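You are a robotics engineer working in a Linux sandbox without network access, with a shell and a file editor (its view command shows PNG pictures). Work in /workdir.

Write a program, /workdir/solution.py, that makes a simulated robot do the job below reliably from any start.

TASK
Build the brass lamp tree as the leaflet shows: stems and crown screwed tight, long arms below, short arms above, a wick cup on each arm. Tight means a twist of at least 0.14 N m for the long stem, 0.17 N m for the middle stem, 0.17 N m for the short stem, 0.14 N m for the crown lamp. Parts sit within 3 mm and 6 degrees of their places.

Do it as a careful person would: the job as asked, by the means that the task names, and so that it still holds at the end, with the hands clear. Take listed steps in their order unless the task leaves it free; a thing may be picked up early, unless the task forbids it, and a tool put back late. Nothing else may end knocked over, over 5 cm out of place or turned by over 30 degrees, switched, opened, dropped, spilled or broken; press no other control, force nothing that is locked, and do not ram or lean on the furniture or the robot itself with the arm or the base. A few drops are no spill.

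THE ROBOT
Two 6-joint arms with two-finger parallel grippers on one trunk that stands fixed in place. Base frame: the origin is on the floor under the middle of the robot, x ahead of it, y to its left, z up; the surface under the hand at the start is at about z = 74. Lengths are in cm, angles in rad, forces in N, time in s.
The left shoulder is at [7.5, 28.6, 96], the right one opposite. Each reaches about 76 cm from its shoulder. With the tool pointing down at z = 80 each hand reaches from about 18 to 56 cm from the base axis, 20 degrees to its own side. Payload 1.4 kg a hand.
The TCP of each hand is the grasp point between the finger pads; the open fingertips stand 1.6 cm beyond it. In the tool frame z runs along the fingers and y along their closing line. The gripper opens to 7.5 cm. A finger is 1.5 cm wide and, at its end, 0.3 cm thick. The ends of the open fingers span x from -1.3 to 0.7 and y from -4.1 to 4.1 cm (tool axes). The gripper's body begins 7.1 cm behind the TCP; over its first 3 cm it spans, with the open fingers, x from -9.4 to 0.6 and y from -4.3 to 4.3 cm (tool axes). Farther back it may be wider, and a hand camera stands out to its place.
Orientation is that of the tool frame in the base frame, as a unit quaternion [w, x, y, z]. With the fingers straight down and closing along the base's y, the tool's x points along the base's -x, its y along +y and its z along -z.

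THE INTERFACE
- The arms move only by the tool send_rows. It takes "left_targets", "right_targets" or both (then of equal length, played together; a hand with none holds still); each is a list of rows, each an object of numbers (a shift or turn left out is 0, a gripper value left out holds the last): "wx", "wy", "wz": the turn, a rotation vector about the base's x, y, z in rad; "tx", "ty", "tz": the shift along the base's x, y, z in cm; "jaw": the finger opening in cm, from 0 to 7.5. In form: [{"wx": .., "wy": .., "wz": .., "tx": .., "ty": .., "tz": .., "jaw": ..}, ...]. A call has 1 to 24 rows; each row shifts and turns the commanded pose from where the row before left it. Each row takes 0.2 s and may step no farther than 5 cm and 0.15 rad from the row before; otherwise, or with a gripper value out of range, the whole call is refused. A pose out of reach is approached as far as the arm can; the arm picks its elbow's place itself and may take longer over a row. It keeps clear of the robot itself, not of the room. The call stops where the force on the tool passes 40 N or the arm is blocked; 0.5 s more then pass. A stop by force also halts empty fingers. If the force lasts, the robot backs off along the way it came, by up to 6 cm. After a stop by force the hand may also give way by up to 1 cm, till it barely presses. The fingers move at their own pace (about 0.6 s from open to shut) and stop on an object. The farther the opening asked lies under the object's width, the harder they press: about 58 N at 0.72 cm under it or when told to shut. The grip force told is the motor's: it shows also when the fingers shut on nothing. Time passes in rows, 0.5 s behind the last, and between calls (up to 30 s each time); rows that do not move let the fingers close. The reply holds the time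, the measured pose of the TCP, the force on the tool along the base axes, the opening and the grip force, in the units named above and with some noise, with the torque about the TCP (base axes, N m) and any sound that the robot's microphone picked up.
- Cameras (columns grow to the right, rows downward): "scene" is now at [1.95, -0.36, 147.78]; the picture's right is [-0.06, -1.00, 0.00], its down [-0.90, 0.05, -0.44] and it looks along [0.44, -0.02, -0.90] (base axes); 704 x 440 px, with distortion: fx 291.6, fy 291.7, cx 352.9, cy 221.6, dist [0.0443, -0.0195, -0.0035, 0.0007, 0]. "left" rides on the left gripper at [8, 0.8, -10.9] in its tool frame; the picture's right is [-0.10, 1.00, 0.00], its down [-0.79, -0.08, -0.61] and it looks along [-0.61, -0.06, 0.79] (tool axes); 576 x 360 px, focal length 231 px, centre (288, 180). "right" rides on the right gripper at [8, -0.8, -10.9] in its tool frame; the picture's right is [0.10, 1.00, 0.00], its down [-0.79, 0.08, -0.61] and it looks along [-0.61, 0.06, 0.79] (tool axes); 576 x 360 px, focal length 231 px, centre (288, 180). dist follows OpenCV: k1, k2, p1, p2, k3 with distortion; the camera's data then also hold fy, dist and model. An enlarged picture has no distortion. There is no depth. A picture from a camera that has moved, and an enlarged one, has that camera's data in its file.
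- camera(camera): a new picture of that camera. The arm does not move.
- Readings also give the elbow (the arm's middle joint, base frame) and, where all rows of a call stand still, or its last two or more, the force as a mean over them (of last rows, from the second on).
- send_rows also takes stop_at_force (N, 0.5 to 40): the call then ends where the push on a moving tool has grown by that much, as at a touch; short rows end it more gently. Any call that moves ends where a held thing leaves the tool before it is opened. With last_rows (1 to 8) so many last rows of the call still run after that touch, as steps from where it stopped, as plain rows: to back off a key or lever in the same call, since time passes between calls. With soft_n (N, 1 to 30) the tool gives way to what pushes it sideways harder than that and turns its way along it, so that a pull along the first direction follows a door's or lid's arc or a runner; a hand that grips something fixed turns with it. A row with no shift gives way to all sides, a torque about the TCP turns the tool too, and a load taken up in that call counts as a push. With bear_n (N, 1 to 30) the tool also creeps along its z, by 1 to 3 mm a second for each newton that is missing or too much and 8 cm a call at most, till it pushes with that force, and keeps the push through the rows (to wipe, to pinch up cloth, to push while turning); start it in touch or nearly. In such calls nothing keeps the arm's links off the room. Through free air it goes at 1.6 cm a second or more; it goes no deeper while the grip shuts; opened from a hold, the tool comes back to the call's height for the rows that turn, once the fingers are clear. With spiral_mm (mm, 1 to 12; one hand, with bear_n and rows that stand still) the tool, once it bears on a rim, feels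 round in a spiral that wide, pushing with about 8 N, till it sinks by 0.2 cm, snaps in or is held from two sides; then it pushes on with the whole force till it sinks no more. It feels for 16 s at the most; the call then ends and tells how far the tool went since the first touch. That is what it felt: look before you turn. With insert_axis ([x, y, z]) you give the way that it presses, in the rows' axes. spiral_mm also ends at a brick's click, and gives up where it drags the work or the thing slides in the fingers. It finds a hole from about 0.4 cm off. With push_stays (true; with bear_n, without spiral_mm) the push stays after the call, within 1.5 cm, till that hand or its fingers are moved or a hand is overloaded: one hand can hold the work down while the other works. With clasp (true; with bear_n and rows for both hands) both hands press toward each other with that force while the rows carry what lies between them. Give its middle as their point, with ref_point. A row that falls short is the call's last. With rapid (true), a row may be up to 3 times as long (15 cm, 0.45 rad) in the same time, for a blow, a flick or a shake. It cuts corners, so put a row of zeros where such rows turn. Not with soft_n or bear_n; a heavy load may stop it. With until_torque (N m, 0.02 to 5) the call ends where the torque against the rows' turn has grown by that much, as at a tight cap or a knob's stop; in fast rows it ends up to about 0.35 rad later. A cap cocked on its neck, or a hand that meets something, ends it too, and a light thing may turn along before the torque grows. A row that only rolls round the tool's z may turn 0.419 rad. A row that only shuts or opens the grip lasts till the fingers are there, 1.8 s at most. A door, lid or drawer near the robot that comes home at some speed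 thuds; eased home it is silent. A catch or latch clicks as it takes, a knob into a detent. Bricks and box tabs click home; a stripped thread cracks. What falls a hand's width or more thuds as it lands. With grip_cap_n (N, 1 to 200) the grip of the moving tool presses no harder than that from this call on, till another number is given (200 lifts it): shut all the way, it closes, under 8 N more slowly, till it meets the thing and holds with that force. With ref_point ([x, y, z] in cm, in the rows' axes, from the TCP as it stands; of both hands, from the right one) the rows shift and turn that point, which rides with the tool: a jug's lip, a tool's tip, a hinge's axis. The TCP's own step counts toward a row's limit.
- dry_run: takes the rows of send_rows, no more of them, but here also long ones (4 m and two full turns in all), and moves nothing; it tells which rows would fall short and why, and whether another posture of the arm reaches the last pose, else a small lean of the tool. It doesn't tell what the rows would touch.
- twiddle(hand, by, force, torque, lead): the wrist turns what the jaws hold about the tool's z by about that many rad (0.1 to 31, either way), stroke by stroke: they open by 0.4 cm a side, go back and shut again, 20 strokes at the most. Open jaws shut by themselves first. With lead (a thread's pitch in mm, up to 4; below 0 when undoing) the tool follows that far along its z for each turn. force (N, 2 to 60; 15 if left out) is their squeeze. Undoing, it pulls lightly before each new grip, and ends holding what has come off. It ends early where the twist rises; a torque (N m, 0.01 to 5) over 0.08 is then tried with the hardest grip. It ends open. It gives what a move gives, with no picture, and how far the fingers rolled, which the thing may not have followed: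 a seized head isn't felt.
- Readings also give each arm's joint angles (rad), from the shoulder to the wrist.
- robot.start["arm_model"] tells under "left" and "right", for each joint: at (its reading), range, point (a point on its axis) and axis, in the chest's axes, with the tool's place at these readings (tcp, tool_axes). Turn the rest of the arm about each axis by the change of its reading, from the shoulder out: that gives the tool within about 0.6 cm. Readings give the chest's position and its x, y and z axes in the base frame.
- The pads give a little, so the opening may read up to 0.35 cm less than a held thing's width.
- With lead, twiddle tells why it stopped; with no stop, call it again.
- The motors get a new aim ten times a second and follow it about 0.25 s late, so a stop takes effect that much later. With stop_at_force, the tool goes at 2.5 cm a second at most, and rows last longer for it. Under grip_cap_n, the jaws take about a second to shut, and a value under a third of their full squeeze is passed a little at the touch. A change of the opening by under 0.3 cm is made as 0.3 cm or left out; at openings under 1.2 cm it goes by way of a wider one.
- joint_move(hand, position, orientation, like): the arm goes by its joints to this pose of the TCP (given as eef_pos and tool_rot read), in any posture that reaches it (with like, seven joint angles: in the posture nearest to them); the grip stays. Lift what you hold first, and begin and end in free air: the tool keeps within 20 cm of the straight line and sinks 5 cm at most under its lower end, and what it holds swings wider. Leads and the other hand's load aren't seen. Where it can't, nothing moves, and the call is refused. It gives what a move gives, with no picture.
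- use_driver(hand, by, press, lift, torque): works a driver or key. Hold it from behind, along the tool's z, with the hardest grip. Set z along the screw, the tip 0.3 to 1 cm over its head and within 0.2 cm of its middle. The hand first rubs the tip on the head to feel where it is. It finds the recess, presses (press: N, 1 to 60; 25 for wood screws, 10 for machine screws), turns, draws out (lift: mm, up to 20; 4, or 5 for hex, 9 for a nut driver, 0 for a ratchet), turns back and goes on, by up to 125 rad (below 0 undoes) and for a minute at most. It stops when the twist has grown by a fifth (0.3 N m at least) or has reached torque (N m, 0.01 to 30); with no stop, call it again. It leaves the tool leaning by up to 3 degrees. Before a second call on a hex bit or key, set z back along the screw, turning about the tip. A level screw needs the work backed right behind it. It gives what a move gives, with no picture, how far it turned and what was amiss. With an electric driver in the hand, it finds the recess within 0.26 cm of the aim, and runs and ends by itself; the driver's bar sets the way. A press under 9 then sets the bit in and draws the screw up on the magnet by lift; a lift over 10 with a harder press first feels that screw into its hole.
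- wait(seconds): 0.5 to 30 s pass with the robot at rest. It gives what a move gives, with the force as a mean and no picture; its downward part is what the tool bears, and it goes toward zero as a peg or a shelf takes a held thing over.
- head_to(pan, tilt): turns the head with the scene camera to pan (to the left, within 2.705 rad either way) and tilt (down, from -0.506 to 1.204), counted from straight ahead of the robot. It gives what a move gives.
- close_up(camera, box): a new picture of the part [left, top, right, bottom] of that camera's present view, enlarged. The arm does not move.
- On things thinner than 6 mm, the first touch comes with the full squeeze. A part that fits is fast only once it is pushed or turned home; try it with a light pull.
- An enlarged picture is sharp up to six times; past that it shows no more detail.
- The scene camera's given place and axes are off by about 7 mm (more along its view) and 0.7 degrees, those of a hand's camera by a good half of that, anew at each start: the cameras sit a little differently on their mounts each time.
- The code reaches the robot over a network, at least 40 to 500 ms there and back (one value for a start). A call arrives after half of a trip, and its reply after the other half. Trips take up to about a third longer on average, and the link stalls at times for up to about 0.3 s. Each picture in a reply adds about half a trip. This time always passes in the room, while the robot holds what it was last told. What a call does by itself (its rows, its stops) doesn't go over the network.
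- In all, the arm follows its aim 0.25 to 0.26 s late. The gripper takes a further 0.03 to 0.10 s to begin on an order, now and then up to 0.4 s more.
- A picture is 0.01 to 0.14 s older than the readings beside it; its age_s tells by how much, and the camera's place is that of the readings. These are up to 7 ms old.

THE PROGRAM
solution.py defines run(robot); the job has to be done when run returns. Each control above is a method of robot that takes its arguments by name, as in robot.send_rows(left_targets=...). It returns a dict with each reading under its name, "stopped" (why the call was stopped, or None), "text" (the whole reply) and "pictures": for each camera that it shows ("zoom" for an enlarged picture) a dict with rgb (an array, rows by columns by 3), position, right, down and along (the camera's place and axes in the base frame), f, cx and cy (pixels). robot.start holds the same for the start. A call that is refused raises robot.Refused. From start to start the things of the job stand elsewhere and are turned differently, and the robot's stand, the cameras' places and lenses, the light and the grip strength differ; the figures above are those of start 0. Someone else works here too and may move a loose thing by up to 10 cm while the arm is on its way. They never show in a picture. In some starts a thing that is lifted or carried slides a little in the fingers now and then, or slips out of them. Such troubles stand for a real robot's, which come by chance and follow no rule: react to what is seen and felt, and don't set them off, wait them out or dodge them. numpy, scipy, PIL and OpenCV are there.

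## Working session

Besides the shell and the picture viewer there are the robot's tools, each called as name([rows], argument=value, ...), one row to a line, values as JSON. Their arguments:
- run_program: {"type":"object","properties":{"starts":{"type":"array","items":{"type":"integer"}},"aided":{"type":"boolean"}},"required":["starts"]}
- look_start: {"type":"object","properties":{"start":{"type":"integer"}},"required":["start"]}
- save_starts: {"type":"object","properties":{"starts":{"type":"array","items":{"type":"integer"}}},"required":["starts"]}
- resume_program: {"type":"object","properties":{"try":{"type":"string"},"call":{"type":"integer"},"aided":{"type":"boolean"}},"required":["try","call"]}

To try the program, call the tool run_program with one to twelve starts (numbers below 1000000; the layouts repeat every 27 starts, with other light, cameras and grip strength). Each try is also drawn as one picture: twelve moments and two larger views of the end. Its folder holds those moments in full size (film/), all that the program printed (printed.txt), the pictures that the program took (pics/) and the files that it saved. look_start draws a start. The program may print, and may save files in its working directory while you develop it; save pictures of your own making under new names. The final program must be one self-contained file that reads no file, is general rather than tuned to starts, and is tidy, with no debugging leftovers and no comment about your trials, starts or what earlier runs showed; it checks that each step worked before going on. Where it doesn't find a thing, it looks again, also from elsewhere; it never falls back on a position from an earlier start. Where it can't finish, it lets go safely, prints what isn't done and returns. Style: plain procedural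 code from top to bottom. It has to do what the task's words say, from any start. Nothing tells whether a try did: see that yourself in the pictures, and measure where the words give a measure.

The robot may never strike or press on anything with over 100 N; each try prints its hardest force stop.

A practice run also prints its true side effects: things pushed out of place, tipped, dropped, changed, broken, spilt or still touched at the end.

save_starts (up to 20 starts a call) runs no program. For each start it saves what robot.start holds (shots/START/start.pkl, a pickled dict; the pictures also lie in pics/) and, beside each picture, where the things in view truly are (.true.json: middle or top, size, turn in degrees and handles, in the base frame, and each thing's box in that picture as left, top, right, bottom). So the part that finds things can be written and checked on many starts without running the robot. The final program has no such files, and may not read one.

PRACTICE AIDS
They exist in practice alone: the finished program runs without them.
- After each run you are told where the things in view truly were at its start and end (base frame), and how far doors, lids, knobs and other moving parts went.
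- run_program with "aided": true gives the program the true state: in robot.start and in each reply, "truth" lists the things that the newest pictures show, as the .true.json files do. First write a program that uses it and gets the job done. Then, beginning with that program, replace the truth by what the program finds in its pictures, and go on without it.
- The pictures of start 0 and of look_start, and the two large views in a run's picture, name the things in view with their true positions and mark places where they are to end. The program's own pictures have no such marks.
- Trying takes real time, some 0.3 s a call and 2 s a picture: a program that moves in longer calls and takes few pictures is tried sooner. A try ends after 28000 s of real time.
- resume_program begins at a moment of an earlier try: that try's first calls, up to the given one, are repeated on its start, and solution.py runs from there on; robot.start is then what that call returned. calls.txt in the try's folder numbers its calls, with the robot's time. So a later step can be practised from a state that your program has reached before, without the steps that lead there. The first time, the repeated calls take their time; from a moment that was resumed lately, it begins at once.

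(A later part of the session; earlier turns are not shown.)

run_program(starts=[66,67,68,69,70,71,72,73,74,75,76,77])

```text
start 66: the program ran to its end; ended at 2193 s after 1443 calls; force stops 0; side effects: none; picture: runs/032_start66/film.png
truly, at the start (base frame, cm): lamp foot middle [58.7, 17.1, 76.4], turned -107.0 degrees; four-slot hub middle [50.4, 4.7, 74.9], turned -165.0 degrees; long lamp arm middle [73.5, -29.9, 75.4], turned -34.0 degrees; wick cup middle [43.1, 13.8, 75.4], turned -34.0 degrees; long lamp arm middle [67.2, -34.1, 75.4], turned -99.0 degrees; wick cup middle [38.2, -18.2, 75.4], turned -139.0 degrees; long lamp arm middle [72.2, 0.6, 75.4], turned -138.0 degrees; wick cup middle [44.9, -6.0, 75.4], turned 35.0 degrees; long lamp arm middle [56.6, -24.5, 74.7], turned -106.0 degrees; wick cup middle [36.8, -11.6, 75.4], turned 172.0 degrees; three-slot hub middle [41.3, 34.9, 74.9], turned -121.0 degrees; short lamp arm middle [55.9, -35.0, 75.2], turned 22.0 degrees; wick cup middle [48.3, -13.2, 75.4], turned 87.0 degrees; short lamp arm middle [53.1, -6.2, 75.2], turned 158.0 degrees; wick cup middle [47.3, -25.6, 75.4], turned 6.0 degrees; short lamp arm middle [41.0, -31.3, 75.2], turned -102.0 degrees
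truly, at the end (base frame, cm): lamp foot middle [39.0, 21.1, 76.4], turned 154.0 degrees; four-slot hub middle [39.0, 21.1, 85.1], turned 76.0 degrees; long lamp arm middle [43.8, 24.0, 85.9], turned 31.0 degrees; wick cup middle [43.6, 13.2, 88.0], turned -84.0 degrees; long lamp arm middle [41.8, 16.3, 85.9], turned -59.0 degrees; wick cup middle [37.8, 14.9, 95.3], turned -165.0 degrees; long lamp arm middle [36.2, 25.9, 85.9], turned 121.0 degrees; wick cup middle [31.1, 16.4, 88.0], turned -133.0 degrees; long lamp arm middle [34.2, 18.3, 85.9], turned -149.0 degrees; wick cup middle [46.9, 25.8, 88.0], turned -166.0 degrees; three-slot hub middle [39.0, 21.1, 92.3], turned 169.0 degrees; short lamp arm middle [38.2, 17.0, 93.2], turned -101.0 degrees; wick cup middle [34.3, 29.0, 88.0], turned 26.0 degrees; short lamp arm middle [35.9, 23.8, 93.2], turned 139.0 degrees; wick cup middle [45.0, 23.2, 95.3], turned -13.0 degrees; wick cup middle [34.2, 25.2, 95.3], turned -54.0 degrees
Trouble: the three-slot hub is not where it was
Trouble: the long arm is not before the fingers
The lamp tree is built.

start 67: the program ran to its end; ended at 2851 s after 1430 calls; force stops 0; side effects: none; picture: runs/032_start67/film.png
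truly, at the start (base frame, cm): lamp foot middle [48.7, 3.7, 76.4], turned 157.0 degrees; four-slot hub middle [33.9, 4.7, 74.9], turned 24.0 degrees; long lamp arm middle [67.5, 7.2, 75.4], turned 108.0 degrees; wick cup middle [42.9, -8.1, 75.4], turned -4.0 degrees; long lamp arm middle [65.1, -22.3, 75.4], turned 48.0 degrees; wick cup middle [79.0, -34.3, 75.4], turned -178.0 degrees; long lamp arm middle [61.2, -46.3, 75.4], turned -91.0 degrees; wick cup middle [35.8, -4.1, 75.4], turned -91.0 degrees; long lamp arm middle [33.0, -12.1, 75.4], turned -99.0 degrees; wick cup middle [41.1, -38.6, 75.4], turned -115.0 degrees; three-slot hub middle [65.6, 17.9, 74.9], turned -93.0 degrees; short lamp arm middle [52.0, -45.8, 75.2], turned -108.0 degrees; wick cup middle [68.6, -11.6, 75.4], turned -149.0 degrees; short lamp arm middle [55.2, -27.5, 75.4], turned -33.0 degrees; wick cup middle [45.2, -28.9, 75.4], turned 111.0 degrees; short lamp arm middle [38.9, -26.8, 75.2], turned -93.0 degrees
truly, at the end (base frame, cm): lamp foot middle [34.2, -50.0, 76.4], turned 17.0 degrees; four-slot hub middle [34.2, -49.9, 85.1], turned -33.0 degrees; long lamp arm middle [28.7, -51.2, 85.9], turned -168.0 degrees; wick cup middle [25.2, -51.9, 88.0], turned -112.0 degrees; long lamp arm middle [35.4, -55.4, 85.9], turned -78.0 degrees; wick cup middle [39.5, -53.4, 95.3], turned -151.0 degrees; long lamp arm middle [39.6, -48.7, 85.9], turned 12.0 degrees; wick cup middle [34.4, -43.7, 95.3], turned 7.0 degrees; long lamp arm middle [33.0, -44.5, 85.9], turned 102.0 degrees; wick cup middle [36.1, -58.9, 88.0], turned 121.0 degrees; three-slot hub middle [34.1, -50.0, 92.3], turned -3.0 degrees; short lamp arm middle [34.3, -45.8, 93.2], turned 87.0 degrees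; wick cup middle [28.5, -52.9, 95.3], turned 167.0 degrees; short lamp arm middle [30.5, -51.9, 93.2], turned -153.0 degrees; wick cup middle [43.1, -48.0, 88.0], turned 81.0 degrees; short lamp arm middle [37.6, -52.2, 93.2], turned -33.0 degrees
Trouble: the cup does not come to hand
The lamp tree is built.

start 68: the program ran to its end; ended at 2257 s after 1435 calls; force stops 0; side effects: none; picture: runs/032_start68/film.png
truly, at the start (base frame, cm): lamp foot middle [50.6, 3.4, 76.4], turned 80.0 degrees; four-slot hub middle [37.9, 21.8, 74.9], turned -106.0 degrees; long lamp arm middle [54.5, -10.5, 76.2], turned 152.0 degrees; wick cup middle [38.4, 14.1, 75.4], turned 37.0 degrees; long lamp arm middle [63.7, 1.6, 75.4], turned -128.0 degrees; wick cup middle [38.5, -11.9, 75.4], turned -110.0 degrees; long lamp arm middle [63.6, -6.4, 75.4], turned -29.0 degrees; wick cup middle [41.2, -33.8, 75.4], turned -157.0 degrees; long lamp arm middle [36.6, -22.3, 75.4], turned 85.0 degrees; wick cup middle [77.6, -30.4, 75.4], turned -145.0 degrees; three-slot hub middle [47.2, 30.5, 74.9], turned 4.0 degrees; short lamp arm middle [65.0, -20.8, 75.2], turned -51.0 degrees; wick cup middle [51.5, 17.2, 75.4], turned -128.0 degrees; short lamp arm middle [48.5, -38.5, 75.2], turned -56.0 degrees; wick cup middle [48.3, -30.9, 75.4], turned 102.0 degrees; short lamp arm middle [57.0, -32.8, 76.0], turned -132.0 degrees
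truly, at the end (base frame, cm): lamp foot middle [33.4, -48.1, 76.4], turned 41.0 degrees; four-slot hub middle [33.4, -48.1, 85.1], turned 153.0 degrees; long lamp arm middle [31.7, -42.8, 85.9], turned 108.0 degrees; wick cup middle [38.4, 14.1, 75.4], turned 37.0 degrees; long lamp arm middle [28.2, -49.8, 85.9], turned -162.0 degrees; wick cup middle [38.5, -11.9, 75.4], turned -110.0 degrees; long lamp arm middle [35.2, -53.4, 85.9], turned -72.0 degrees; wick cup middle [41.2, -33.8, 75.4], turned -157.0 degrees; long lamp arm middle [38.7, -46.3, 85.9], turned 18.0 degrees; wick cup middle [80.7, -29.3, 75.4], turned -136.0 degrees; three-slot hub middle [33.4, -48.1, 92.3], turned -117.0 degrees; short lamp arm middle [63.7, -23.4, 74.5], turned -91.0 degrees; wick cup middle [51.5, 17.2, 75.4], turned -128.0 degrees; short lamp arm middle [37.1, -50.0, 93.2], turned -27.0 degrees; wick cup middle [48.3, -30.9, 75.4], turned 102.0 degrees; short lamp arm middle [33.3, -44.0, 93.2], turned 93.0 degrees
Trouble: the fingers missed the cup
Trouble: the fingers missed the short arm
Trouble: the short arm does not come to hand
Trouble: the short arm is not where it was
Trouble: the short arm is not before the fingers
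Trouble: the short arm does not come to hand
Trouble: the short arm is not where it was
Trouble: the short arm is not where it was
Trouble: the short arm does not come to hand
Trouble: the short arm is not where it was
Trouble: the short arm is not where it was
Trouble: the short arm is not where it was
Not done: short arm, crown, cup, cup, cup, cup, cup, cup, cup

start 69: the program ran to its end; ended at 2643 s after 1629 calls; force stops 0; side effects: none; picture: runs/032_start69/film.png
truly, at the start (base frame, cm): lamp foot middle [44.3, -12.4, 76.4], turned -95.0 degrees; four-slot hub middle [22.7, 12.9, 74.9], turned 0.0 degrees; long lamp arm middle [57.6, -25.0, 75.4], turned 78.0 degrees; wick cup middle [37.2, -24.8, 75.4], turned -60.0 degrees; long lamp arm middle [40.7, -58.2, 75.4], turned 59.0 degrees; wick cup middle [22.2, -25.0, 75.4], turned 158.0 degrees; long lamp arm middle [51.3, -21.0, 74.5], turned 163.0 degrees; wick cup middle [63.7, -34.0, 75.4], turned 6.0 degrees; long lamp arm middle [54.3, -13.0, 75.4], turned 97.0 degrees; wick cup middle [38.9, -47.4, 75.4], turned -173.0 degrees; three-slot hub middle [33.4, 14.4, 74.9], turned 157.0 degrees; short lamp arm middle [59.4, -41.1, 75.2], turned 177.0 degrees; wick cup middle [24.4, -10.9, 75.4], turned 54.0 degrees; short lamp arm middle [25.8, -50.1, 75.2], turned -48.0 degrees; wick cup middle [32.1, -10.5, 75.4], turned 108.0 degrees; short lamp arm middle [44.7, -31.3, 75.3], turned 80.0 degrees
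truly, at the end (base frame, cm): lamp foot middle [35.6, -20.7, 76.4], turned 151.0 degrees; four-slot hub middle [35.6, -20.6, 85.1], turned -72.0 degrees; long lamp arm middle [30.6, -18.2, 85.9], turned 153.0 degrees; wick cup middle [31.5, -28.8, 88.0], turned -147.0 degrees; long lamp arm middle [38.1, -15.7, 85.9], turned 63.0 degrees; wick cup middle [43.8, -24.8, 88.0], turned 122.0 degrees; long lamp arm middle [33.1, -25.6, 85.9], turned -117.0 degrees; wick cup middle [30.9, -16.5, 95.3], turned -27.0 degrees; long lamp arm middle [40.6, -23.2, 85.9], turned -27.0 degrees; wick cup middle [41.7, -18.8, 95.3], turned -93.0 degrees; three-slot hub middle [35.6, -20.7, 92.3], turned 168.0 degrees; short lamp arm middle [39.6, -19.5, 93.2], turned 18.0 degrees; wick cup middle [39.8, -12.4, 88.0], turned 119.0 degrees; short lamp arm middle [32.5, -18.0, 93.2], turned 138.0 degrees; wick cup middle [34.3, -26.9, 95.3], turned 93.0 degrees; short lamp arm middle [34.8, -24.8, 93.2], turned -102.0 degrees
Trouble: the long stem does not go in
The lamp tree is built.

start 70: the program ran to its end; ended at 2058 s after 1350 calls; force stops 0; side effects: none; picture: runs/032_start70/film.png
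truly, at the start (base frame, cm): lamp foot middle [50.8, 5.6, 76.4], turned 178.0 degrees; four-slot hub middle [51.4, 42.0, 74.9], turned 107.0 degrees; long lamp arm middle [50.6, -8.9, 76.2], turned 106.0 degrees; wick cup middle [31.7, -9.4, 75.4], turned -106.0 degrees; long lamp arm middle [48.1, -39.4, 75.4], turned 177.0 degrees; wick cup middle [40.6, -14.8, 75.4], turned -84.0 degrees; long lamp arm middle [67.0, -30.1, 75.4], turned -95.0 degrees; wick cup middle [42.5, -33.5, 75.4], turned -134.0 degrees; wick cup middle [42.5, -25.1, 75.4], turned 180.0 degrees; three-slot hub middle [42.2, -6.1, 74.9], turned -54.0 degrees; short lamp arm middle [52.9, -22.5, 76.0], turned -120.0 degrees; wick cup middle [68.4, -1.5, 75.4], turned 10.0 degrees; short lamp arm middle [68.6, -19.8, 75.2], turned -178.0 degrees; wick cup middle [31.1, -25.7, 75.4], turned 137.0 degrees; short lamp arm middle [51.3, -32.9, 75.1], turned 74.0 degrees; wick cup middle [49.2, -47.1, 75.4], turned 106.0 degrees
truly, at the end (base frame, cm): lamp foot middle [33.7, -47.6, 76.4], turned 71.0 degrees; four-slot hub middle [33.7, -47.5, 85.1], turned -123.0 degrees; long lamp arm middle [39.1, -46.3, 85.9], turned 12.0 degrees; wick cup middle [28.6, -43.7, 95.3], turned -144.0 degrees; long lamp arm middle [32.5, -42.1, 85.9], turned 102.0 degrees; wick cup middle [39.5, -45.2, 95.3], turned 95.0 degrees; long lamp arm middle [28.3, -48.7, 85.9], turned -168.0 degrees; wick cup middle [24.7, -49.5, 88.0], turned -166.0 degrees; long lamp arm middle [34.9, -53.0, 85.9], turned -78.0 degrees; wick cup middle [42.6, -45.5, 88.0], turned 80.0 degrees; three-slot hub middle [33.7, -47.5, 92.3], turned -67.0 degrees; short lamp arm middle [30.4, -45.0, 93.2], turned 143.0 degrees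; wick cup middle [32.9, -53.9, 95.3], turned 22.0 degrees; short lamp arm middle [33.1, -51.7, 93.2], turned -97.0 degrees; wick cup middle [35.6, -56.5, 88.0], turned 110.0 degrees; short lamp arm middle [37.5, -46.0, 93.2], turned 23.0 degrees
The lamp tree is built.

start 71: the program ran to its end; ended at 2217 s after 1388 calls; force stops 0; side effects: none; picture: runs/032_start71/film.png
truly, at the start (base frame, cm): lamp foot middle [60.5, 9.5, 76.4], turned 94.0 degrees; four-slot hub middle [36.6, 19.0, 74.9], turned 162.0 degrees; long lamp arm middle [36.9, 3.7, 75.4], turned 115.0 degrees; wick cup middle [44.0, 11.0, 75.4], turned 151.0 degrees; long lamp arm middle [52.1, -5.9, 75.4], turned 44.0 degrees; wick cup middle [41.8, -16.8, 75.4], turned -159.0 degrees; long lamp arm middle [41.0, -38.8, 75.4], turned -79.0 degrees; wick cup middle [32.8, -6.8, 75.4], turned 94.0 degrees; long lamp arm middle [67.1, -4.4, 75.4], turned 109.0 degrees; wick cup middle [68.7, -21.0, 75.4], turned 15.0 degrees; three-slot hub middle [49.5, 28.2, 74.9], turned 75.0 degrees; short lamp arm middle [58.5, -41.7, 75.2], turned 67.0 degrees; wick cup middle [38.3, -24.1, 75.4], turned -113.0 degrees; short lamp arm middle [50.0, -40.6, 75.2], turned 12.0 degrees; wick cup middle [33.0, -34.8, 75.4], turned -123.0 degrees; short lamp arm middle [41.3, -6.5, 75.2], turned 172.0 degrees
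truly, at the end (base frame, cm): lamp foot middle [34.2, 44.8, 76.4], turned -151.0 degrees; four-slot hub middle [34.2, 44.8, 85.1], turned 22.0 degrees; long lamp arm middle [32.1, 39.7, 85.9], turned -113.0 degrees; wick cup middle [30.6, 36.3, 88.0], turned 74.0 degrees; long lamp arm middle [36.4, 49.9, 85.9], turned 67.0 degrees; wick cup middle [37.8, 53.2, 88.0], turned -170.0 degrees; long lamp arm middle [39.4, 42.6, 85.9], turned -23.0 degrees; wick cup middle [42.7, 41.2, 88.0], turned -2.0 degrees; long lamp arm middle [29.1, 46.9, 85.9], turned 157.0 degrees; wick cup middle [28.0, 46.1, 95.3], turned 6.0 degrees; three-slot hub middle [34.2, 44.8, 92.3], turned 78.0 degrees; short lamp arm middle [35.5, 40.8, 93.2], turned -72.0 degrees; wick cup middle [25.8, 48.4, 88.0], turned -87.0 degrees; short lamp arm middle [36.9, 47.9, 93.2], turned 48.0 degrees; wick cup middle [36.2, 38.7, 95.3], turned -1.0 degrees; short lamp arm middle [30.1, 45.6, 93.2], turned 168.0 degrees
The lamp tree is built.

start 72: the program ran to its end; ended at 2319 s after 1484 calls; force stops 0; side effects: none; picture: runs/032_start72/film.png
truly, at the start (base frame, cm): lamp foot middle [59.7, 9.1, 76.4], turned 46.0 degrees; four-slot hub middle [61.6, 48.2, 74.9], turned -3.0 degrees; long lamp arm middle [60.4, -40.7, 75.4], turned -105.0 degrees; wick cup middle [47.2, -5.7, 75.4], turned -121.0 degrees; long lamp arm middle [60.2, -8.1, 75.9], turned -104.0 degrees; wick cup middle [40.0, -17.7, 75.4], turned -93.0 degrees; long lamp arm middle [57.0, -21.9, 75.4], turned -87.0 degrees; wick cup middle [46.6, -18.6, 75.4], turned -106.0 degrees; long lamp arm middle [47.2, -38.3, 75.4], turned 174.0 degrees; wick cup middle [51.1, -31.7, 75.4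], turned 48.0 degrees; three-slot hub middle [38.4, 12.4, 74.9], turned -157.0 degrees; short lamp arm middle [72.9, -3.9, 75.2], turned 120.0 degrees; wick cup middle [37.8, 3.1, 75.4], turned -165.0 degrees; short lamp arm middle [43.0, -30.5, 75.2], turned 63.0 degrees; wick cup middle [44.0, 2.5, 75.4], turned 180.0 degrees; short lamp arm middle [71.8, -34.5, 75.2], turned -42.0 degrees
truly, at the end (base frame, cm): lamp foot middle [38.2, -39.5, 76.4], turned 19.0 degrees; four-slot hub middle [38.2, -39.5, 85.1], turned 77.0 degrees; long lamp arm middle [35.2, -34.8, 86.0], turned 122.0 degrees; wick cup middle [47.2, -5.7, 75.4], turned -121.0 degrees; long lamp arm middle [33.5, -42.5, 85.9], turned -148.0 degrees; wick cup middle [40.0, -17.7, 75.4], turned -93.0 degrees; long lamp arm middle [41.1, -44.2, 86.0], turned -58.0 degrees; wick cup middle [46.6, -18.6, 75.4], turned -106.0 degrees; long lamp arm middle [42.9, -36.5, 86.0], turned 32.0 degrees; wick cup middle [51.1, -31.7, 75.4], turned 48.0 degrees; three-slot hub middle [38.1, -39.5, 92.3], turned 107.0 degrees; short lamp arm middle [72.9, -3.9, 75.2], turned 120.0 degrees; wick cup middle [37.8, 3.1, 75.4], turned -165.0 degrees; short lamp arm middle [34.2, -40.7, 93.2], turned -163.0 degrees; wick cup middle [44.0, 2.5, 75.4], turned 180.0 degrees; short lamp arm middle [71.8, -34.5, 75.2], turned -42.0 degrees
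Trouble: the right arm was stopped: stopped in row 18 (right hand): the arm was blocked; the commanded pose is now the measured one
Trouble: the right arm was stopped: stopped in row 7 (right hand): the arm was blocked; the commanded pose is now the measured one
Trouble: no foot is to be seen
Trouble: the right arm was stopped: stopped in row 19 (right hand): the arm was blocked; the commanded pose is now the measured one
Trouble: the long arm is not where it was
Trouble: the fingers missed the long arm
Trouble: the short arm is not where it was
Trouble: the short arm is not where it was
Trouble: the short arm is not before the fingers
Trouble: the short arm is not before the fingers
Trouble: the short arm is not before the fingers
Trouble: the short arm is not where it was
Not done: short arm, short arm, crown, cup, cup, cup, cup, cup, cup, cup

start 73: the program ran to its end; ended at 2152 s after 1375 calls; force stops 0; side effects: none; picture: runs/032_start73/film.png
truly, at the start (base frame, cm): lamp foot middle [29.8, 9.7, 76.4], turned -105.0 degrees; four-slot hub middle [45.5, 10.8, 74.9], turned 173.0 degrees; long lamp arm middle [44.7, -35.1, 75.4], turned 82.0 degrees; wick cup middle [36.3, -11.6, 75.4], turned -58.0 degrees; long lamp arm middle [55.3, -5.6, 75.4], turned -77.0 degrees; wick cup middle [25.8, -27.9, 75.4], turned -165.0 degrees; long lamp arm middle [48.0, -14.5, 75.4], turned -44.0 degrees; wick cup middle [37.9, -25.4, 75.4], turned 17.0 degrees; long lamp arm middle [25.6, -39.7, 75.4], turned 113.0 degrees; wick cup middle [27.6, -17.9, 75.4], turned 99.0 degrees; three-slot hub middle [31.1, 32.0, 74.9], turned -85.0 degrees; short lamp arm middle [59.4, -26.3, 75.2], turned -91.0 degrees; wick cup middle [49.2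, -0.1, 75.4], turned -165.0 degrees; short lamp arm middle [56.4, -53.7, 75.2], turned 39.0 degrees; wick cup middle [35.1, -43.7, 75.4], turned -13.0 degrees; short lamp arm middle [60.1, -38.1, 75.2], turned 160.0 degrees
truly, at the end (base frame, cm): lamp foot middle [40.3, -30.1, 76.4], turned 28.0 degrees; four-slot hub middle [40.2, -30.1, 85.1], turned 94.0 degrees; long lamp arm middle [44.4, -33.7, 85.9], turned -41.0 degrees; wick cup middle [34.2, -37.0, 88.0], turned 61.0 degrees; long lamp arm middle [36.0, -26.4, 85.9], turned 139.0 degrees; wick cup middle [47.2, -36.1, 88.0], turned -6.0 degrees; long lamp arm middle [43.9, -25.9, 85.9], turned 49.0 degrees; wick cup middle [37.4, -35.8, 95.3], turned 35.0 degrees; long lamp arm middle [36.6, -34.3, 85.9], turned -131.0 degrees; wick cup middle [33.3, -24.1, 88.0], turned 150.0 degrees; three-slot hub middle [40.2, -30.1, 92.3], turned 153.0 degrees; short lamp arm middle [38.0, -26.6, 93.2], turned 123.0 degrees; wick cup middle [36.8, -24.7, 95.3], turned 167.0 degrees; short lamp arm middle [44.4, -29.9, 93.2], turned 3.0 degrees; wick cup middle [46.3, -23.2, 88.0], turned 82.0 degrees; short lamp arm middle [38.4, -33.8, 93.2], turned -117.0 degrees
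The lamp tree is built.

start 74: the program ran to its end; ended at 2880 s after 1811 calls; force stops 0; side effects: none; picture: runs/032_start74/film.png
truly, at the start (base frame, cm): lamp foot middle [51.5, 4.2, 76.4], turned 12.0 degrees; four-slot hub middle [25.9, 3.9, 74.9], turned 61.0 degrees; long lamp arm middle [35.5, -16.3, 75.4], turned 102.0 degrees; wick cup middle [26.2, -9.3, 75.4], turned -165.0 degrees; long lamp arm middle [55.4, -35.8, 75.4], turned 68.0 degrees; wick cup middle [56.3, -10.7, 75.4], turned 31.0 degrees; long lamp arm middle [39.5, -42.0, 75.4], turned 99.0 degrees; wick cup middle [26.0, -38.9, 75.4], turned 16.0 degrees; long lamp arm middle [43.1, -10.4, 75.4], turned 2.0 degrees; wick cup middle [32.4, -48.4, 75.4], turned -115.0 degrees; three-slot hub middle [23.6, 16.4, 74.9], turned 140.0 degrees; short lamp arm middle [46.8, -34.6, 75.3], turned 158.0 degrees; wick cup middle [31.7, -31.5, 75.4], turned 57.0 degrees; short lamp arm middle [57.4, -17.7, 75.2], turned -168.0 degrees; wick cup middle [38.5, -27.3, 75.4], turned 170.0 degrees; short lamp arm middle [51.6, -46.2, 75.2], turned 157.0 degrees
truly, at the end (base frame, cm): lamp foot middle [30.5, -15.1, 76.4], turned -27.0 degrees; four-slot hub middle [30.5, -15.0, 85.1], turned -62.0 degrees; long lamp arm middle [25.2, -13.4, 85.9], turned 163.0 degrees; wick cup middle [33.9, -9.7, 95.3], turned -48.0 degrees; long lamp arm middle [35.8, -16.7, 85.9], turned -17.0 degrees; wick cup middle [24.1, -14.8, 95.3], turned 102.0 degrees; long lamp arm middle [32.2, -9.7, 85.9], turned 73.0 degrees; wick cup middle [33.2, -6.3, 88.0], turned 47.0 degrees; long lamp arm middle [28.9, -20.4, 85.9], turned -107.0 degrees; wick cup middle [21.7, -12.4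, 88.0], turned 67.0 degrees; three-slot hub middle [30.5, -15.1, 92.3], turned 88.0 degrees; short lamp arm middle [26.4, -14.9, 93.2], turned 178.0 degrees; wick cup middle [27.8, -23.8, 88.0], turned 8.0 degrees; short lamp arm middle [32.5, -18.7, 93.2], turned -62.0 degrees; wick cup middle [39.3, -17.7, 88.0], turned 76.0 degrees; short lamp arm middle [32.8, -11.5, 93.2], turned 58.0 degrees
Trouble: the right arm was stopped: stopped in row 8 (right hand): the held thing left the tool; the commanded pose is now the measured one
Trouble: the right arm was stopped: stopped in row 6 (right hand): the held thing left the tool; the commanded pose is now the measured one
Trouble: the right arm was stopped: stopped in row 8 (right hand): the held thing left the tool; the commanded pose is now the measured one
Trouble: the fingers missed the short arm
Trouble: the left arm was stopped: stopped in row 8 (left hand): the held thing left the tool; the commanded pose is now the measured one
Trouble: the right arm was stopped: stopped in row 8 (right hand): the held thing left the tool; the commanded pose is now the measured one
The lamp tree is built.

start 75: the program ran to its end; ended at 2411 s after 1590 calls; force stops 0; side effects: none; picture: runs/032_start75/film.png
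truly, at the start (base frame, cm): lamp foot middle [46.5, 1.0, 76.4], turned 84.0 degrees; four-slot hub middle [65.9, -0.6, 74.9], turned 2.0 degrees; long lamp arm middle [58.6, -14.7, 75.4], turned -167.0 degrees; wick cup middle [45.9, -18.4, 75.4], turned -26.0 degrees; long lamp arm middle [67.9, -46.5, 75.4], turned -142.0 degrees; wick cup middle [41.9, -52.4, 75.4], turned 5.0 degrees; long lamp arm middle [33.1, -8.7, 75.4], turned 101.0 degrees; wick cup middle [44.4, -31.2, 75.4], turned -175.0 degrees; long lamp arm middle [67.8, -8.1, 75.4], turned 167.0 degrees; wick cup middle [58.4, -56.4, 75.4], turned 80.0 degrees; three-slot hub middle [53.9, 31.3, 74.9], turned -95.0 degrees; short lamp arm middle [58.2, -7.3, 75.2], turned 134.0 degrees; wick cup middle [41.3, -40.8, 75.4], turned 156.0 degrees; short lamp arm middle [66.2, -28.3, 75.2], turned -93.0 degrees; wick cup middle [37.0, -23.8, 75.4], turned 82.0 degrees; short lamp arm middle [48.4, -38.1, 75.2], turned 41.0 degrees
truly, at the end (base frame, cm): lamp foot middle [33.6, -42.3, 76.4], turned -168.0 degrees; four-slot hub middle [33.6, -42.3, 85.1], turned -109.0 degrees; long lamp arm middle [31.1, -37.3, 85.9], turned 116.0 degrees; wick cup middle [29.5, -34.0, 88.0], turned 136.0 degrees; long lamp arm middle [36.0, -47.3, 85.9], turned -64.0 degrees; wick cup middle [39.7, -44.2, 95.3], turned -4.0 degrees; long lamp arm middle [38.6, -39.8, 85.9], turned 26.0 degrees; wick cup middle [37.6, -50.6, 88.0], turned 13.0 degrees; long lamp arm middle [28.6, -44.7, 85.9], turned -154.0 degrees; wick cup middle [25.4, -46.3, 88.0], turned 131.0 degrees; three-slot hub middle [33.6, -42.3, 92.3], turned 12.0 degrees; short lamp arm middle [32.7, -38.2, 93.2], turned 102.0 degrees; wick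 cup middle [29.0, -46.6, 95.3], turned 65.0 degrees; short lamp arm middle [30.6, -45.1, 93.2], turned -138.0 degrees; wick cup middle [41.8, -38.2, 88.0], turned 129.0 degrees; short lamp arm middle [37.6, -43.5, 93.2], turned -18.0 degrees
Trouble: the long arm is not where it was
Trouble: the short arm did not stay as it was set down
Trouble: the long arm does not come to hand
Trouble: the cup is not where it was
The lamp tree is built.

start 76: the program ran to its end; ended at 2538 s after 1372 calls; force stops 0; side effects: none; picture: runs/032_start76/film.png
truly, at the start (base frame, cm): lamp foot middle [54.2, -12.9, 76.4], turned 160.0 degrees; four-slot hub middle [68.7, -8.0, 74.9], turned -158.0 degrees; long lamp arm middle [64.9, -0.2, 75.4], turned 7.0 degrees; wick cup middle [46.1, -49.3, 75.4], turned 92.0 degrees; long lamp arm middle [33.5, -13.4, 75.4], turned 106.0 degrees; wick cup middle [40.3, -37.7, 75.4], turned -129.0 degrees; long lamp arm middle [53.2, -48.9, 75.7], turned -120.0 degrees; wick cup middle [68.9, -26.7, 75.4], turned 165.0 degrees; long lamp arm middle [54.6, -39.8, 76.2], turned -88.0 degrees; wick cup middle [49.4, -60.7, 75.4], turned -63.0 degrees; three-slot hub middle [46.8, 10.3, 74.9], turned -63.0 degrees; short lamp arm middle [36.3, -31.2, 75.2], turned 145.0 degrees; wick cup middle [41.2, -5.3, 75.4], turned -146.0 degrees; short lamp arm middle [49.6, -36.2, 75.2], turned 88.0 degrees; wick cup middle [29.1, -37.5, 75.4], turned 38.0 degrees; short lamp arm middle [59.5, -55.9, 75.2], turned 114.0 degrees
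truly, at the end (base frame, cm): lamp foot middle [33.8, -17.1, 76.4], turned 176.0 degrees; four-slot hub middle [33.8, -17.1, 85.1], turned 121.0 degrees; long lamp arm middle [28.4, -15.8, 85.9], turned 166.0 degrees; wick cup middle [36.9, -11.6, 95.3], turned -128.0 degrees; long lamp arm middle [32.4, -22.5, 85.9], turned -104.0 degrees; wick cup middle [35.9, -8.1, 88.0], turned 102.0 degrees; long lamp arm middle [35.1, -11.7, 85.9], turned 76.0 degrees; wick cup middle [27.5, -17.2, 95.3], turned 136.0 degrees; long lamp arm middle [39.2, -18.4, 85.9], turned -14.0 degrees; wick cup middle [37.1, -22.5, 95.3], turned -19.0 degrees; three-slot hub middle [33.8, -17.1, 92.3], turned -29.0 degrees; short lamp arm middle [36.0, -20.7, 93.2], turned -59.0 degrees; wick cup middle [31.5, -26.0, 88.0], turned -150.0 degrees; short lamp arm middle [35.8, -13.5, 93.2], turned 61.0 degrees; wick cup middle [42.7, -19.3, 88.0], turned 18.0 degrees; short lamp arm middle [29.6, -17.2, 93.2], turned -179.0 degrees
Trouble: the right arm was stopped: stopped in row 8 (right hand): the held thing left the tool; the commanded pose is now the measured one
Trouble: the crown slipped
The lamp tree is built.

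start 77: the program ran to its end; ended at 2604 s after 1608 calls; force stops 0; side effects: none; picture: runs/032_start77/film.png
truly, at the start (base frame, cm): lamp foot middle [53.4, -9.6, 76.4], turned -96.0 degrees; four-slot hub middle [53.3, 5.8, 74.9], turned -79.0 degrees; long lamp arm middle [38.3, -0.9, 75.4], turned -136.0 degrees; wick cup middle [70.5, -24.6, 75.4], turned 172.0 degrees; long lamp arm middle [48.3, -44.2, 75.4], turned -26.0 degrees; wick cup middle [34.4, -17.4, 75.4], turned -44.0 degrees; long lamp arm middle [31.4, -38.1, 75.4], turned -137.0 degrees; wick cup middle [75.2, -41.3, 75.4], turned 57.0 degrees; long lamp arm middle [38.5, -48.2, 75.4], turned -52.0 degrees; wick cup middle [43.2, -21.0, 75.4], turned 145.0 degrees; three-slot hub middle [68.6, 9.0, 74.9], turned 164.0 degrees; short lamp arm middle [48.9, -36.2, 74.5], turned -8.0 degrees; wick cup middle [46.2, 7.8, 75.4], turned -172.0 degrees; short lamp arm middle [55.3, -54.4, 75.2], turned 58.0 degrees; wick cup middle [30.1, -6.0, 75.4], turned -37.0 degrees; short lamp arm middle [67.4, -34.3, 75.2], turned 131.0 degrees
truly, at the end (base frame, cm): lamp foot middle [35.1, -18.8, 76.4], turned -143.0 degrees; four-slot hub middle [35.1, -18.8, 85.1], turned -153.0 degrees; long lamp arm middle [33.4, -24.0, 85.9], turned -108.0 degrees; wick cup middle [70.5, -24.6, 75.4], turned 172.0 degrees; long lamp arm middle [43.7, -9.1, 74.5], turned 26.0 degrees; wick cup middle [32.4, 0.3, 75.4], turned -154.0 degrees; long lamp arm middle [40.4, -20.5, 85.9], turned -18.0 degrees; wick cup middle [34.9, -52.0, 75.4], turned 56.0 degrees; long lamp arm middle [38.5, -48.2, 75.4], turned -52.0 degrees; wick cup middle [41.0, -44.2, 75.4], turned -53.0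 degrees; three-slot hub middle [35.1, -18.7, 92.3], turned -151.0 degrees; short lamp arm middle [48.9, -36.2, 74.5], turned -8.0 degrees; wick cup middle [46.2, 7.8, 75.4], turned -172.0 degrees; short lamp arm middle [55.3, -54.4, 75.2], turned 58.0 degrees; wick cup middle [30.1, -6.0, 75.4], turned -37.0 degrees; short lamp arm middle [67.4, -34.3, 75.2], turned 131.0 degrees
Trouble: the fingers missed the cup
Trouble: the long arm does not go in
Trouble: the long arm is not where it was
Trouble: the right arm was stopped: stopped in row 8 (right hand): the held thing left the tool; the commanded pose is now the measured one
Trouble: the long arm is not where it was
Trouble: the long arm is not where it was
Trouble: the long arm is not where it was
Trouble: the long arm is not where it was
Trouble: the long arm is not where it was
Trouble: the long arm is not where it was
Trouble: the long arm is not where it was
Trouble: the long arm is not where it was
Not done: long arm, long arm, short arm, short arm, short arm, crown, cup, cup, cup, cup, cup, cup, cup
```

```bash
cd /workdir && cat tools/lg.sh tools/tr.sh; grep -n 'TROUBLE\|PICK\|SWEEP\|SURVEY\|closer\|SET DOWN\|SITE' runs/032_start68/log.txt | cut -d: -f2- | cut -c1-200
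```

```text
# bash tools/lg.sh RUN [from to] : short log
awk -v a=${2:-0} -v b=${3:-99999} '{n=substr($1,2)+0} (n>=a&&n<=b)||$1!~/^\[/' /workdir/runs/$1*/log.txt | grep -v "${HIDE:-  refit\|  home\|  watch\|CREEP\|stroke 0 8\|SAVED}" | sed 's/tcp \[[^]]*\] //; s/ M \[[^]]*\]//; s/  */ /g; s/np.float64//g; s/array//g' | cut -c1-${W:-200}
# bash tools/tr.sh RUN [before] : log before each trouble, repeated refits folded
export HIDE='CREEP\|SAVED\|refit cam\|refit foot\|  home\|FOOT\|HUB\|arms\|closer\|SURVEY\|refit left\|refit right\|stroke 0 8' W=${W:-110}
bash /workdir/tools/lg.sh $1 ${3:-0} ${4:-99999} | awk '/refit/{if($1==p){next}; p=$1} {print}' | grep -B${2:-6} TROUBLE | sed 's/^\[\([0-9]*\) [0-9]*s\]/\1/'
[53 85s] SITE right [ 34.4 -48.1] D 33.0 crowd 1.4 cost 11.6
[53 85s] PICK the cup right [ 78.2 -30.4  75.5] up 1.00 w 3.71 lean 62 cost 5.85
[64 108s] TROUBLE the fingers missed the cup
[83 124s] SURVEY ['long arm', 'cup'] [('cup', array([ 81., -29.,  76.]), np.float64(0.79)), ('long arm', array([ 55., -11.,  76.]), np.float64(0.7))] [[84. 56. 75.]
[86 136s]   closer long arm [ 55.  -10.5  76.2] 0.85 [0.82 0.74] [255. 295.] low 74.74
[86 136s]   closer long arm [ 55.  -10.5  76.2] 0.70 [0.82 0.74] [256. 296.] low 74.75
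[101 156s] PICK the foot right [51.   3.3 76.4] up 1.00 w 2.58 lean 38 cost 0.14
[114 177s] SET DOWN [ 34.4 -48.1  74. ] up 1.00
[124 197s] PICK the long stem left [67.1 33.8 75.3] up -0.11 w 2.78 lean 39 cost 2.07
[136 216s] SET DOWN [39.9 -3.1 75.7] up -0.10
[146 235s] PICK the long stem right [37.1 -6.6 75.7] up -0.11 w 2.78 lean 31 cost 0.31
[232 415s] PICK the four-slot hub right [38.3 21.7 74.9] up 1.00 w 5.40 lean 39 cost 0.32
[275 487s] PICK the middle stem right [41.7  8.2 75.2] up -0.03 w 2.36 lean 26 cost 1.01
[405 705s] PICK the three-slot hub left [47.6 30.4 74.9] up 1.00 w 5.00 lean 3 cost 1.08
[418 729s] SET DOWN [35.5 -2.9 74. ] up 1.00
[426 742s] PICK the three-slot hub right [35.3 -2.8 75.1] up 1.00 w 5.00 lean 1 cost 0.00
[476 811s] PICK the short stem left [58.5 15.5 75.1] up 0.04 w 2.16 lean 30 cost 1.53
[488 831s] SET DOWN [32.9 -2.6 75. ] up 0.03
[497 846s] PICK the short stem right [34.8 -3.5 75.3] up 0.06 w 2.16 lean 17 cost 0.15
[602 1048s] PICK the long arm right [ 37.1 -22.4  75.4] up 0.99 w 0.50 lean 15 cost 0.05
[646 1109s] PICK the long arm right [ 55.  -10.5  76.2] up 0.99 w 0.50 lean 52 cost 0.43
[679 1153s] PICK the long arm right [64.1  1.5 75.4] up 0.99 w 0.50 lean 57 cost 0.85
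[732 1234s] PICK the long arm left [64.1 -6.4 75.4] up 0.99 w 0.50 lean 47 cost 1.72
[744 1254s] SET DOWN [43.9 -3.7 75.8] up 0.99
[752 1268s] PICK the long arm right [47.1 -7.1 75.6] up 0.99 w 0.50 lean 5 cost 0.17
[807 1352s] PICK the short arm right [ 49.1 -38.6  75.2] up 0.96 w 0.50 lean 2 cost 0.02
[840 1395s] PICK the short arm right [ 57.6 -32.9  75.9] up 0.97 w 0.50 lean 26 cost 0.25
[881 1451s] PICK the short arm right [ 65.6 -20.8  75.1] up 0.97 w 0.55 lean 52 cost 2.89
[891 1470s] TROUBLE the fingers missed the short arm
[938 1529s] SURVEY ['short arm'] [('short arm', array([ 66., -20.,  75.]), np.float64(0.72))] [[84. 56. 75.]]
[944 1544s]   closer short arm [ 66.2 -19.6  74.5] 0.81 [0.73 0.64] [239. 214.] low 73.92
[944 1544s] SWEEP short arm [ 66.2 -19.6  74.5] [ 0.3 -8.   0. ] lean 39
[958 1576s] TROUBLE the short arm does not come to hand
[999 1620s] SURVEY ['short arm'] [('short arm', array([ 66., -27.,  75.]), np.float64(0.71))] [[84. 56. 75.]]
[1002 1631s]   closer short arm [ 66.3 -26.7  74.5] 0.79 [0.73 0.61] [214. 214.] low 73.89
[1002 1631s] SWEEP short arm [ 66.3 -26.7  74.5] [-0.8 -8.   0. ] lean 51
[1006 1643s] TROUBLE the short arm is not where it was
[1048 1688s] SURVEY ['short arm'] [('short arm', array([ 66., -27.,  75.]), np.float64(0.7))] [[84. 56. 75.]]
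[1051 1700s]   closer short arm [ 66.3 -26.7  74.5] 0.82 [0.75 0.62] [230. 215.] low 73.91
[1051 1700s] SWEEP short arm [ 66.3 -26.7  74.5] [-1.1 -7.9  0. ] lean 46
[1057 1712s] TROUBLE the short arm is not before the fingers
[1101 1762s] SURVEY ['short arm'] [('short arm', array([ 66., -27.,  75.]), np.float64(0.7))] [[84. 56. 75.]]
[1104 1773s]   closer short arm [ 66.3 -26.7  74.5] 0.80 [0.74 0.63] [236. 216.] low 73.89
[1104 1773s] SWEEP short arm [ 66.3 -26.7  74.5] [-1.4 -7.9  0. ] lean 41
[1119 1806s] TROUBLE the short arm does not come to hand
[1162 1856s] SURVEY ['short arm'] [('short arm', array([ 66., -30.,  75.]), np.float64(0.83))] [[84. 56. 75.]]
[1165 1868s]   closer short arm [ 66.3 -30.3  74.6] 0.82 [0.7  0.75] [258. 247.] low 73.99
[1165 1868s] SWEEP short arm [ 66.3 -30.3  74.6] [-1.3  7.9  0. ] lean 45
[1168 1878s] TROUBLE the short arm is not where it was
[1210 1920s] SURVEY ['short arm'] [('short arm', array([ 66., -30.,  75.]), np.float64(0.82))] [[84. 56. 75.]]
[1214 1934s]   closer short arm [ 66.3 -30.3  74.5] 0.83 [0.71 0.73] [259. 245.] low 73.97
[1214 1934s] SWEEP short arm [ 66.3 -30.3  74.5] [-0.5  8.   0. ] lean 52
[1217 1943s] TROUBLE the short arm is not where it was
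[1260 1991s] SURVEY ['short arm'] [('short arm', array([ 66., -30.,  75.]), np.float64(0.82))] [[84. 56. 75.]]
[1263 2003s]   closer short arm [ 66.3 -30.3  74.6] 0.84 [0.72 0.74] [270. 248.] low 73.98
[1263 2003s] SWEEP short arm [ 66.3 -30.3  74.6] [-2.   7.7  0. ] lean 40
[1280 2036s] TROUBLE the short arm does not come to hand
[1321 2078s] SURVEY ['short arm'] [('short arm', array([ 64., -23.,  75.]), np.float64(0.72))] [[84. 56. 75.]]
[1325 2093s]   closer short arm [ 64.3 -23.5  74.5] 0.82 [0.7  0.79] [242. 114.] low 73.90
[1325 2093s]   closer short arm [ 64.3 -23.5  74.5] 0.72 [0.71 0.8 ] [252. 115.] low 73.89
[1325 2093s] SWEEP short arm [ 64.3 -23.5  74.5] [ 0.5 -8.   0. ] lean 45
[1329 2103s] TROUBLE the short arm is not where it was
[1372 2149s] SURVEY ['short arm'] [('short arm', array([ 64., -23.,  75.]), np.float64(0.71))] [[84. 56. 75.]]
[1376 2163s]   closer short arm [ 64.3 -23.5  74.5] 0.79 [0.66 0.79] [249. 115.] low 73.90
[1376 2163s]   closer short arm [ 64.3 -23.5  74.5] 0.71 [0.67 0.78] [254. 115.] low 73.89
[1376 2163s] SWEEP short arm [ 64.3 -23.5  74.5] [ 2.5 -7.6  0. ] lean 47
[1379 2173s] TROUBLE the short arm is not where it was
[1421 2218s] SURVEY ['short arm'] [('short arm', array([ 64., -23.,  75.]), np.float64(0.72))] [[84. 56. 75.]]
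[1424 2231s]   closer short arm [ 64.3 -23.5  74.5] 0.59 [0.7  0.78] [121. 113.] low 73.96
[1424 2231s] SWEEP short arm [ 64.3 -23.5  74.5] [ 1.  -7.9  0. ] lean 50
[1428 2242s] TROUBLE the short arm is not where it was
```

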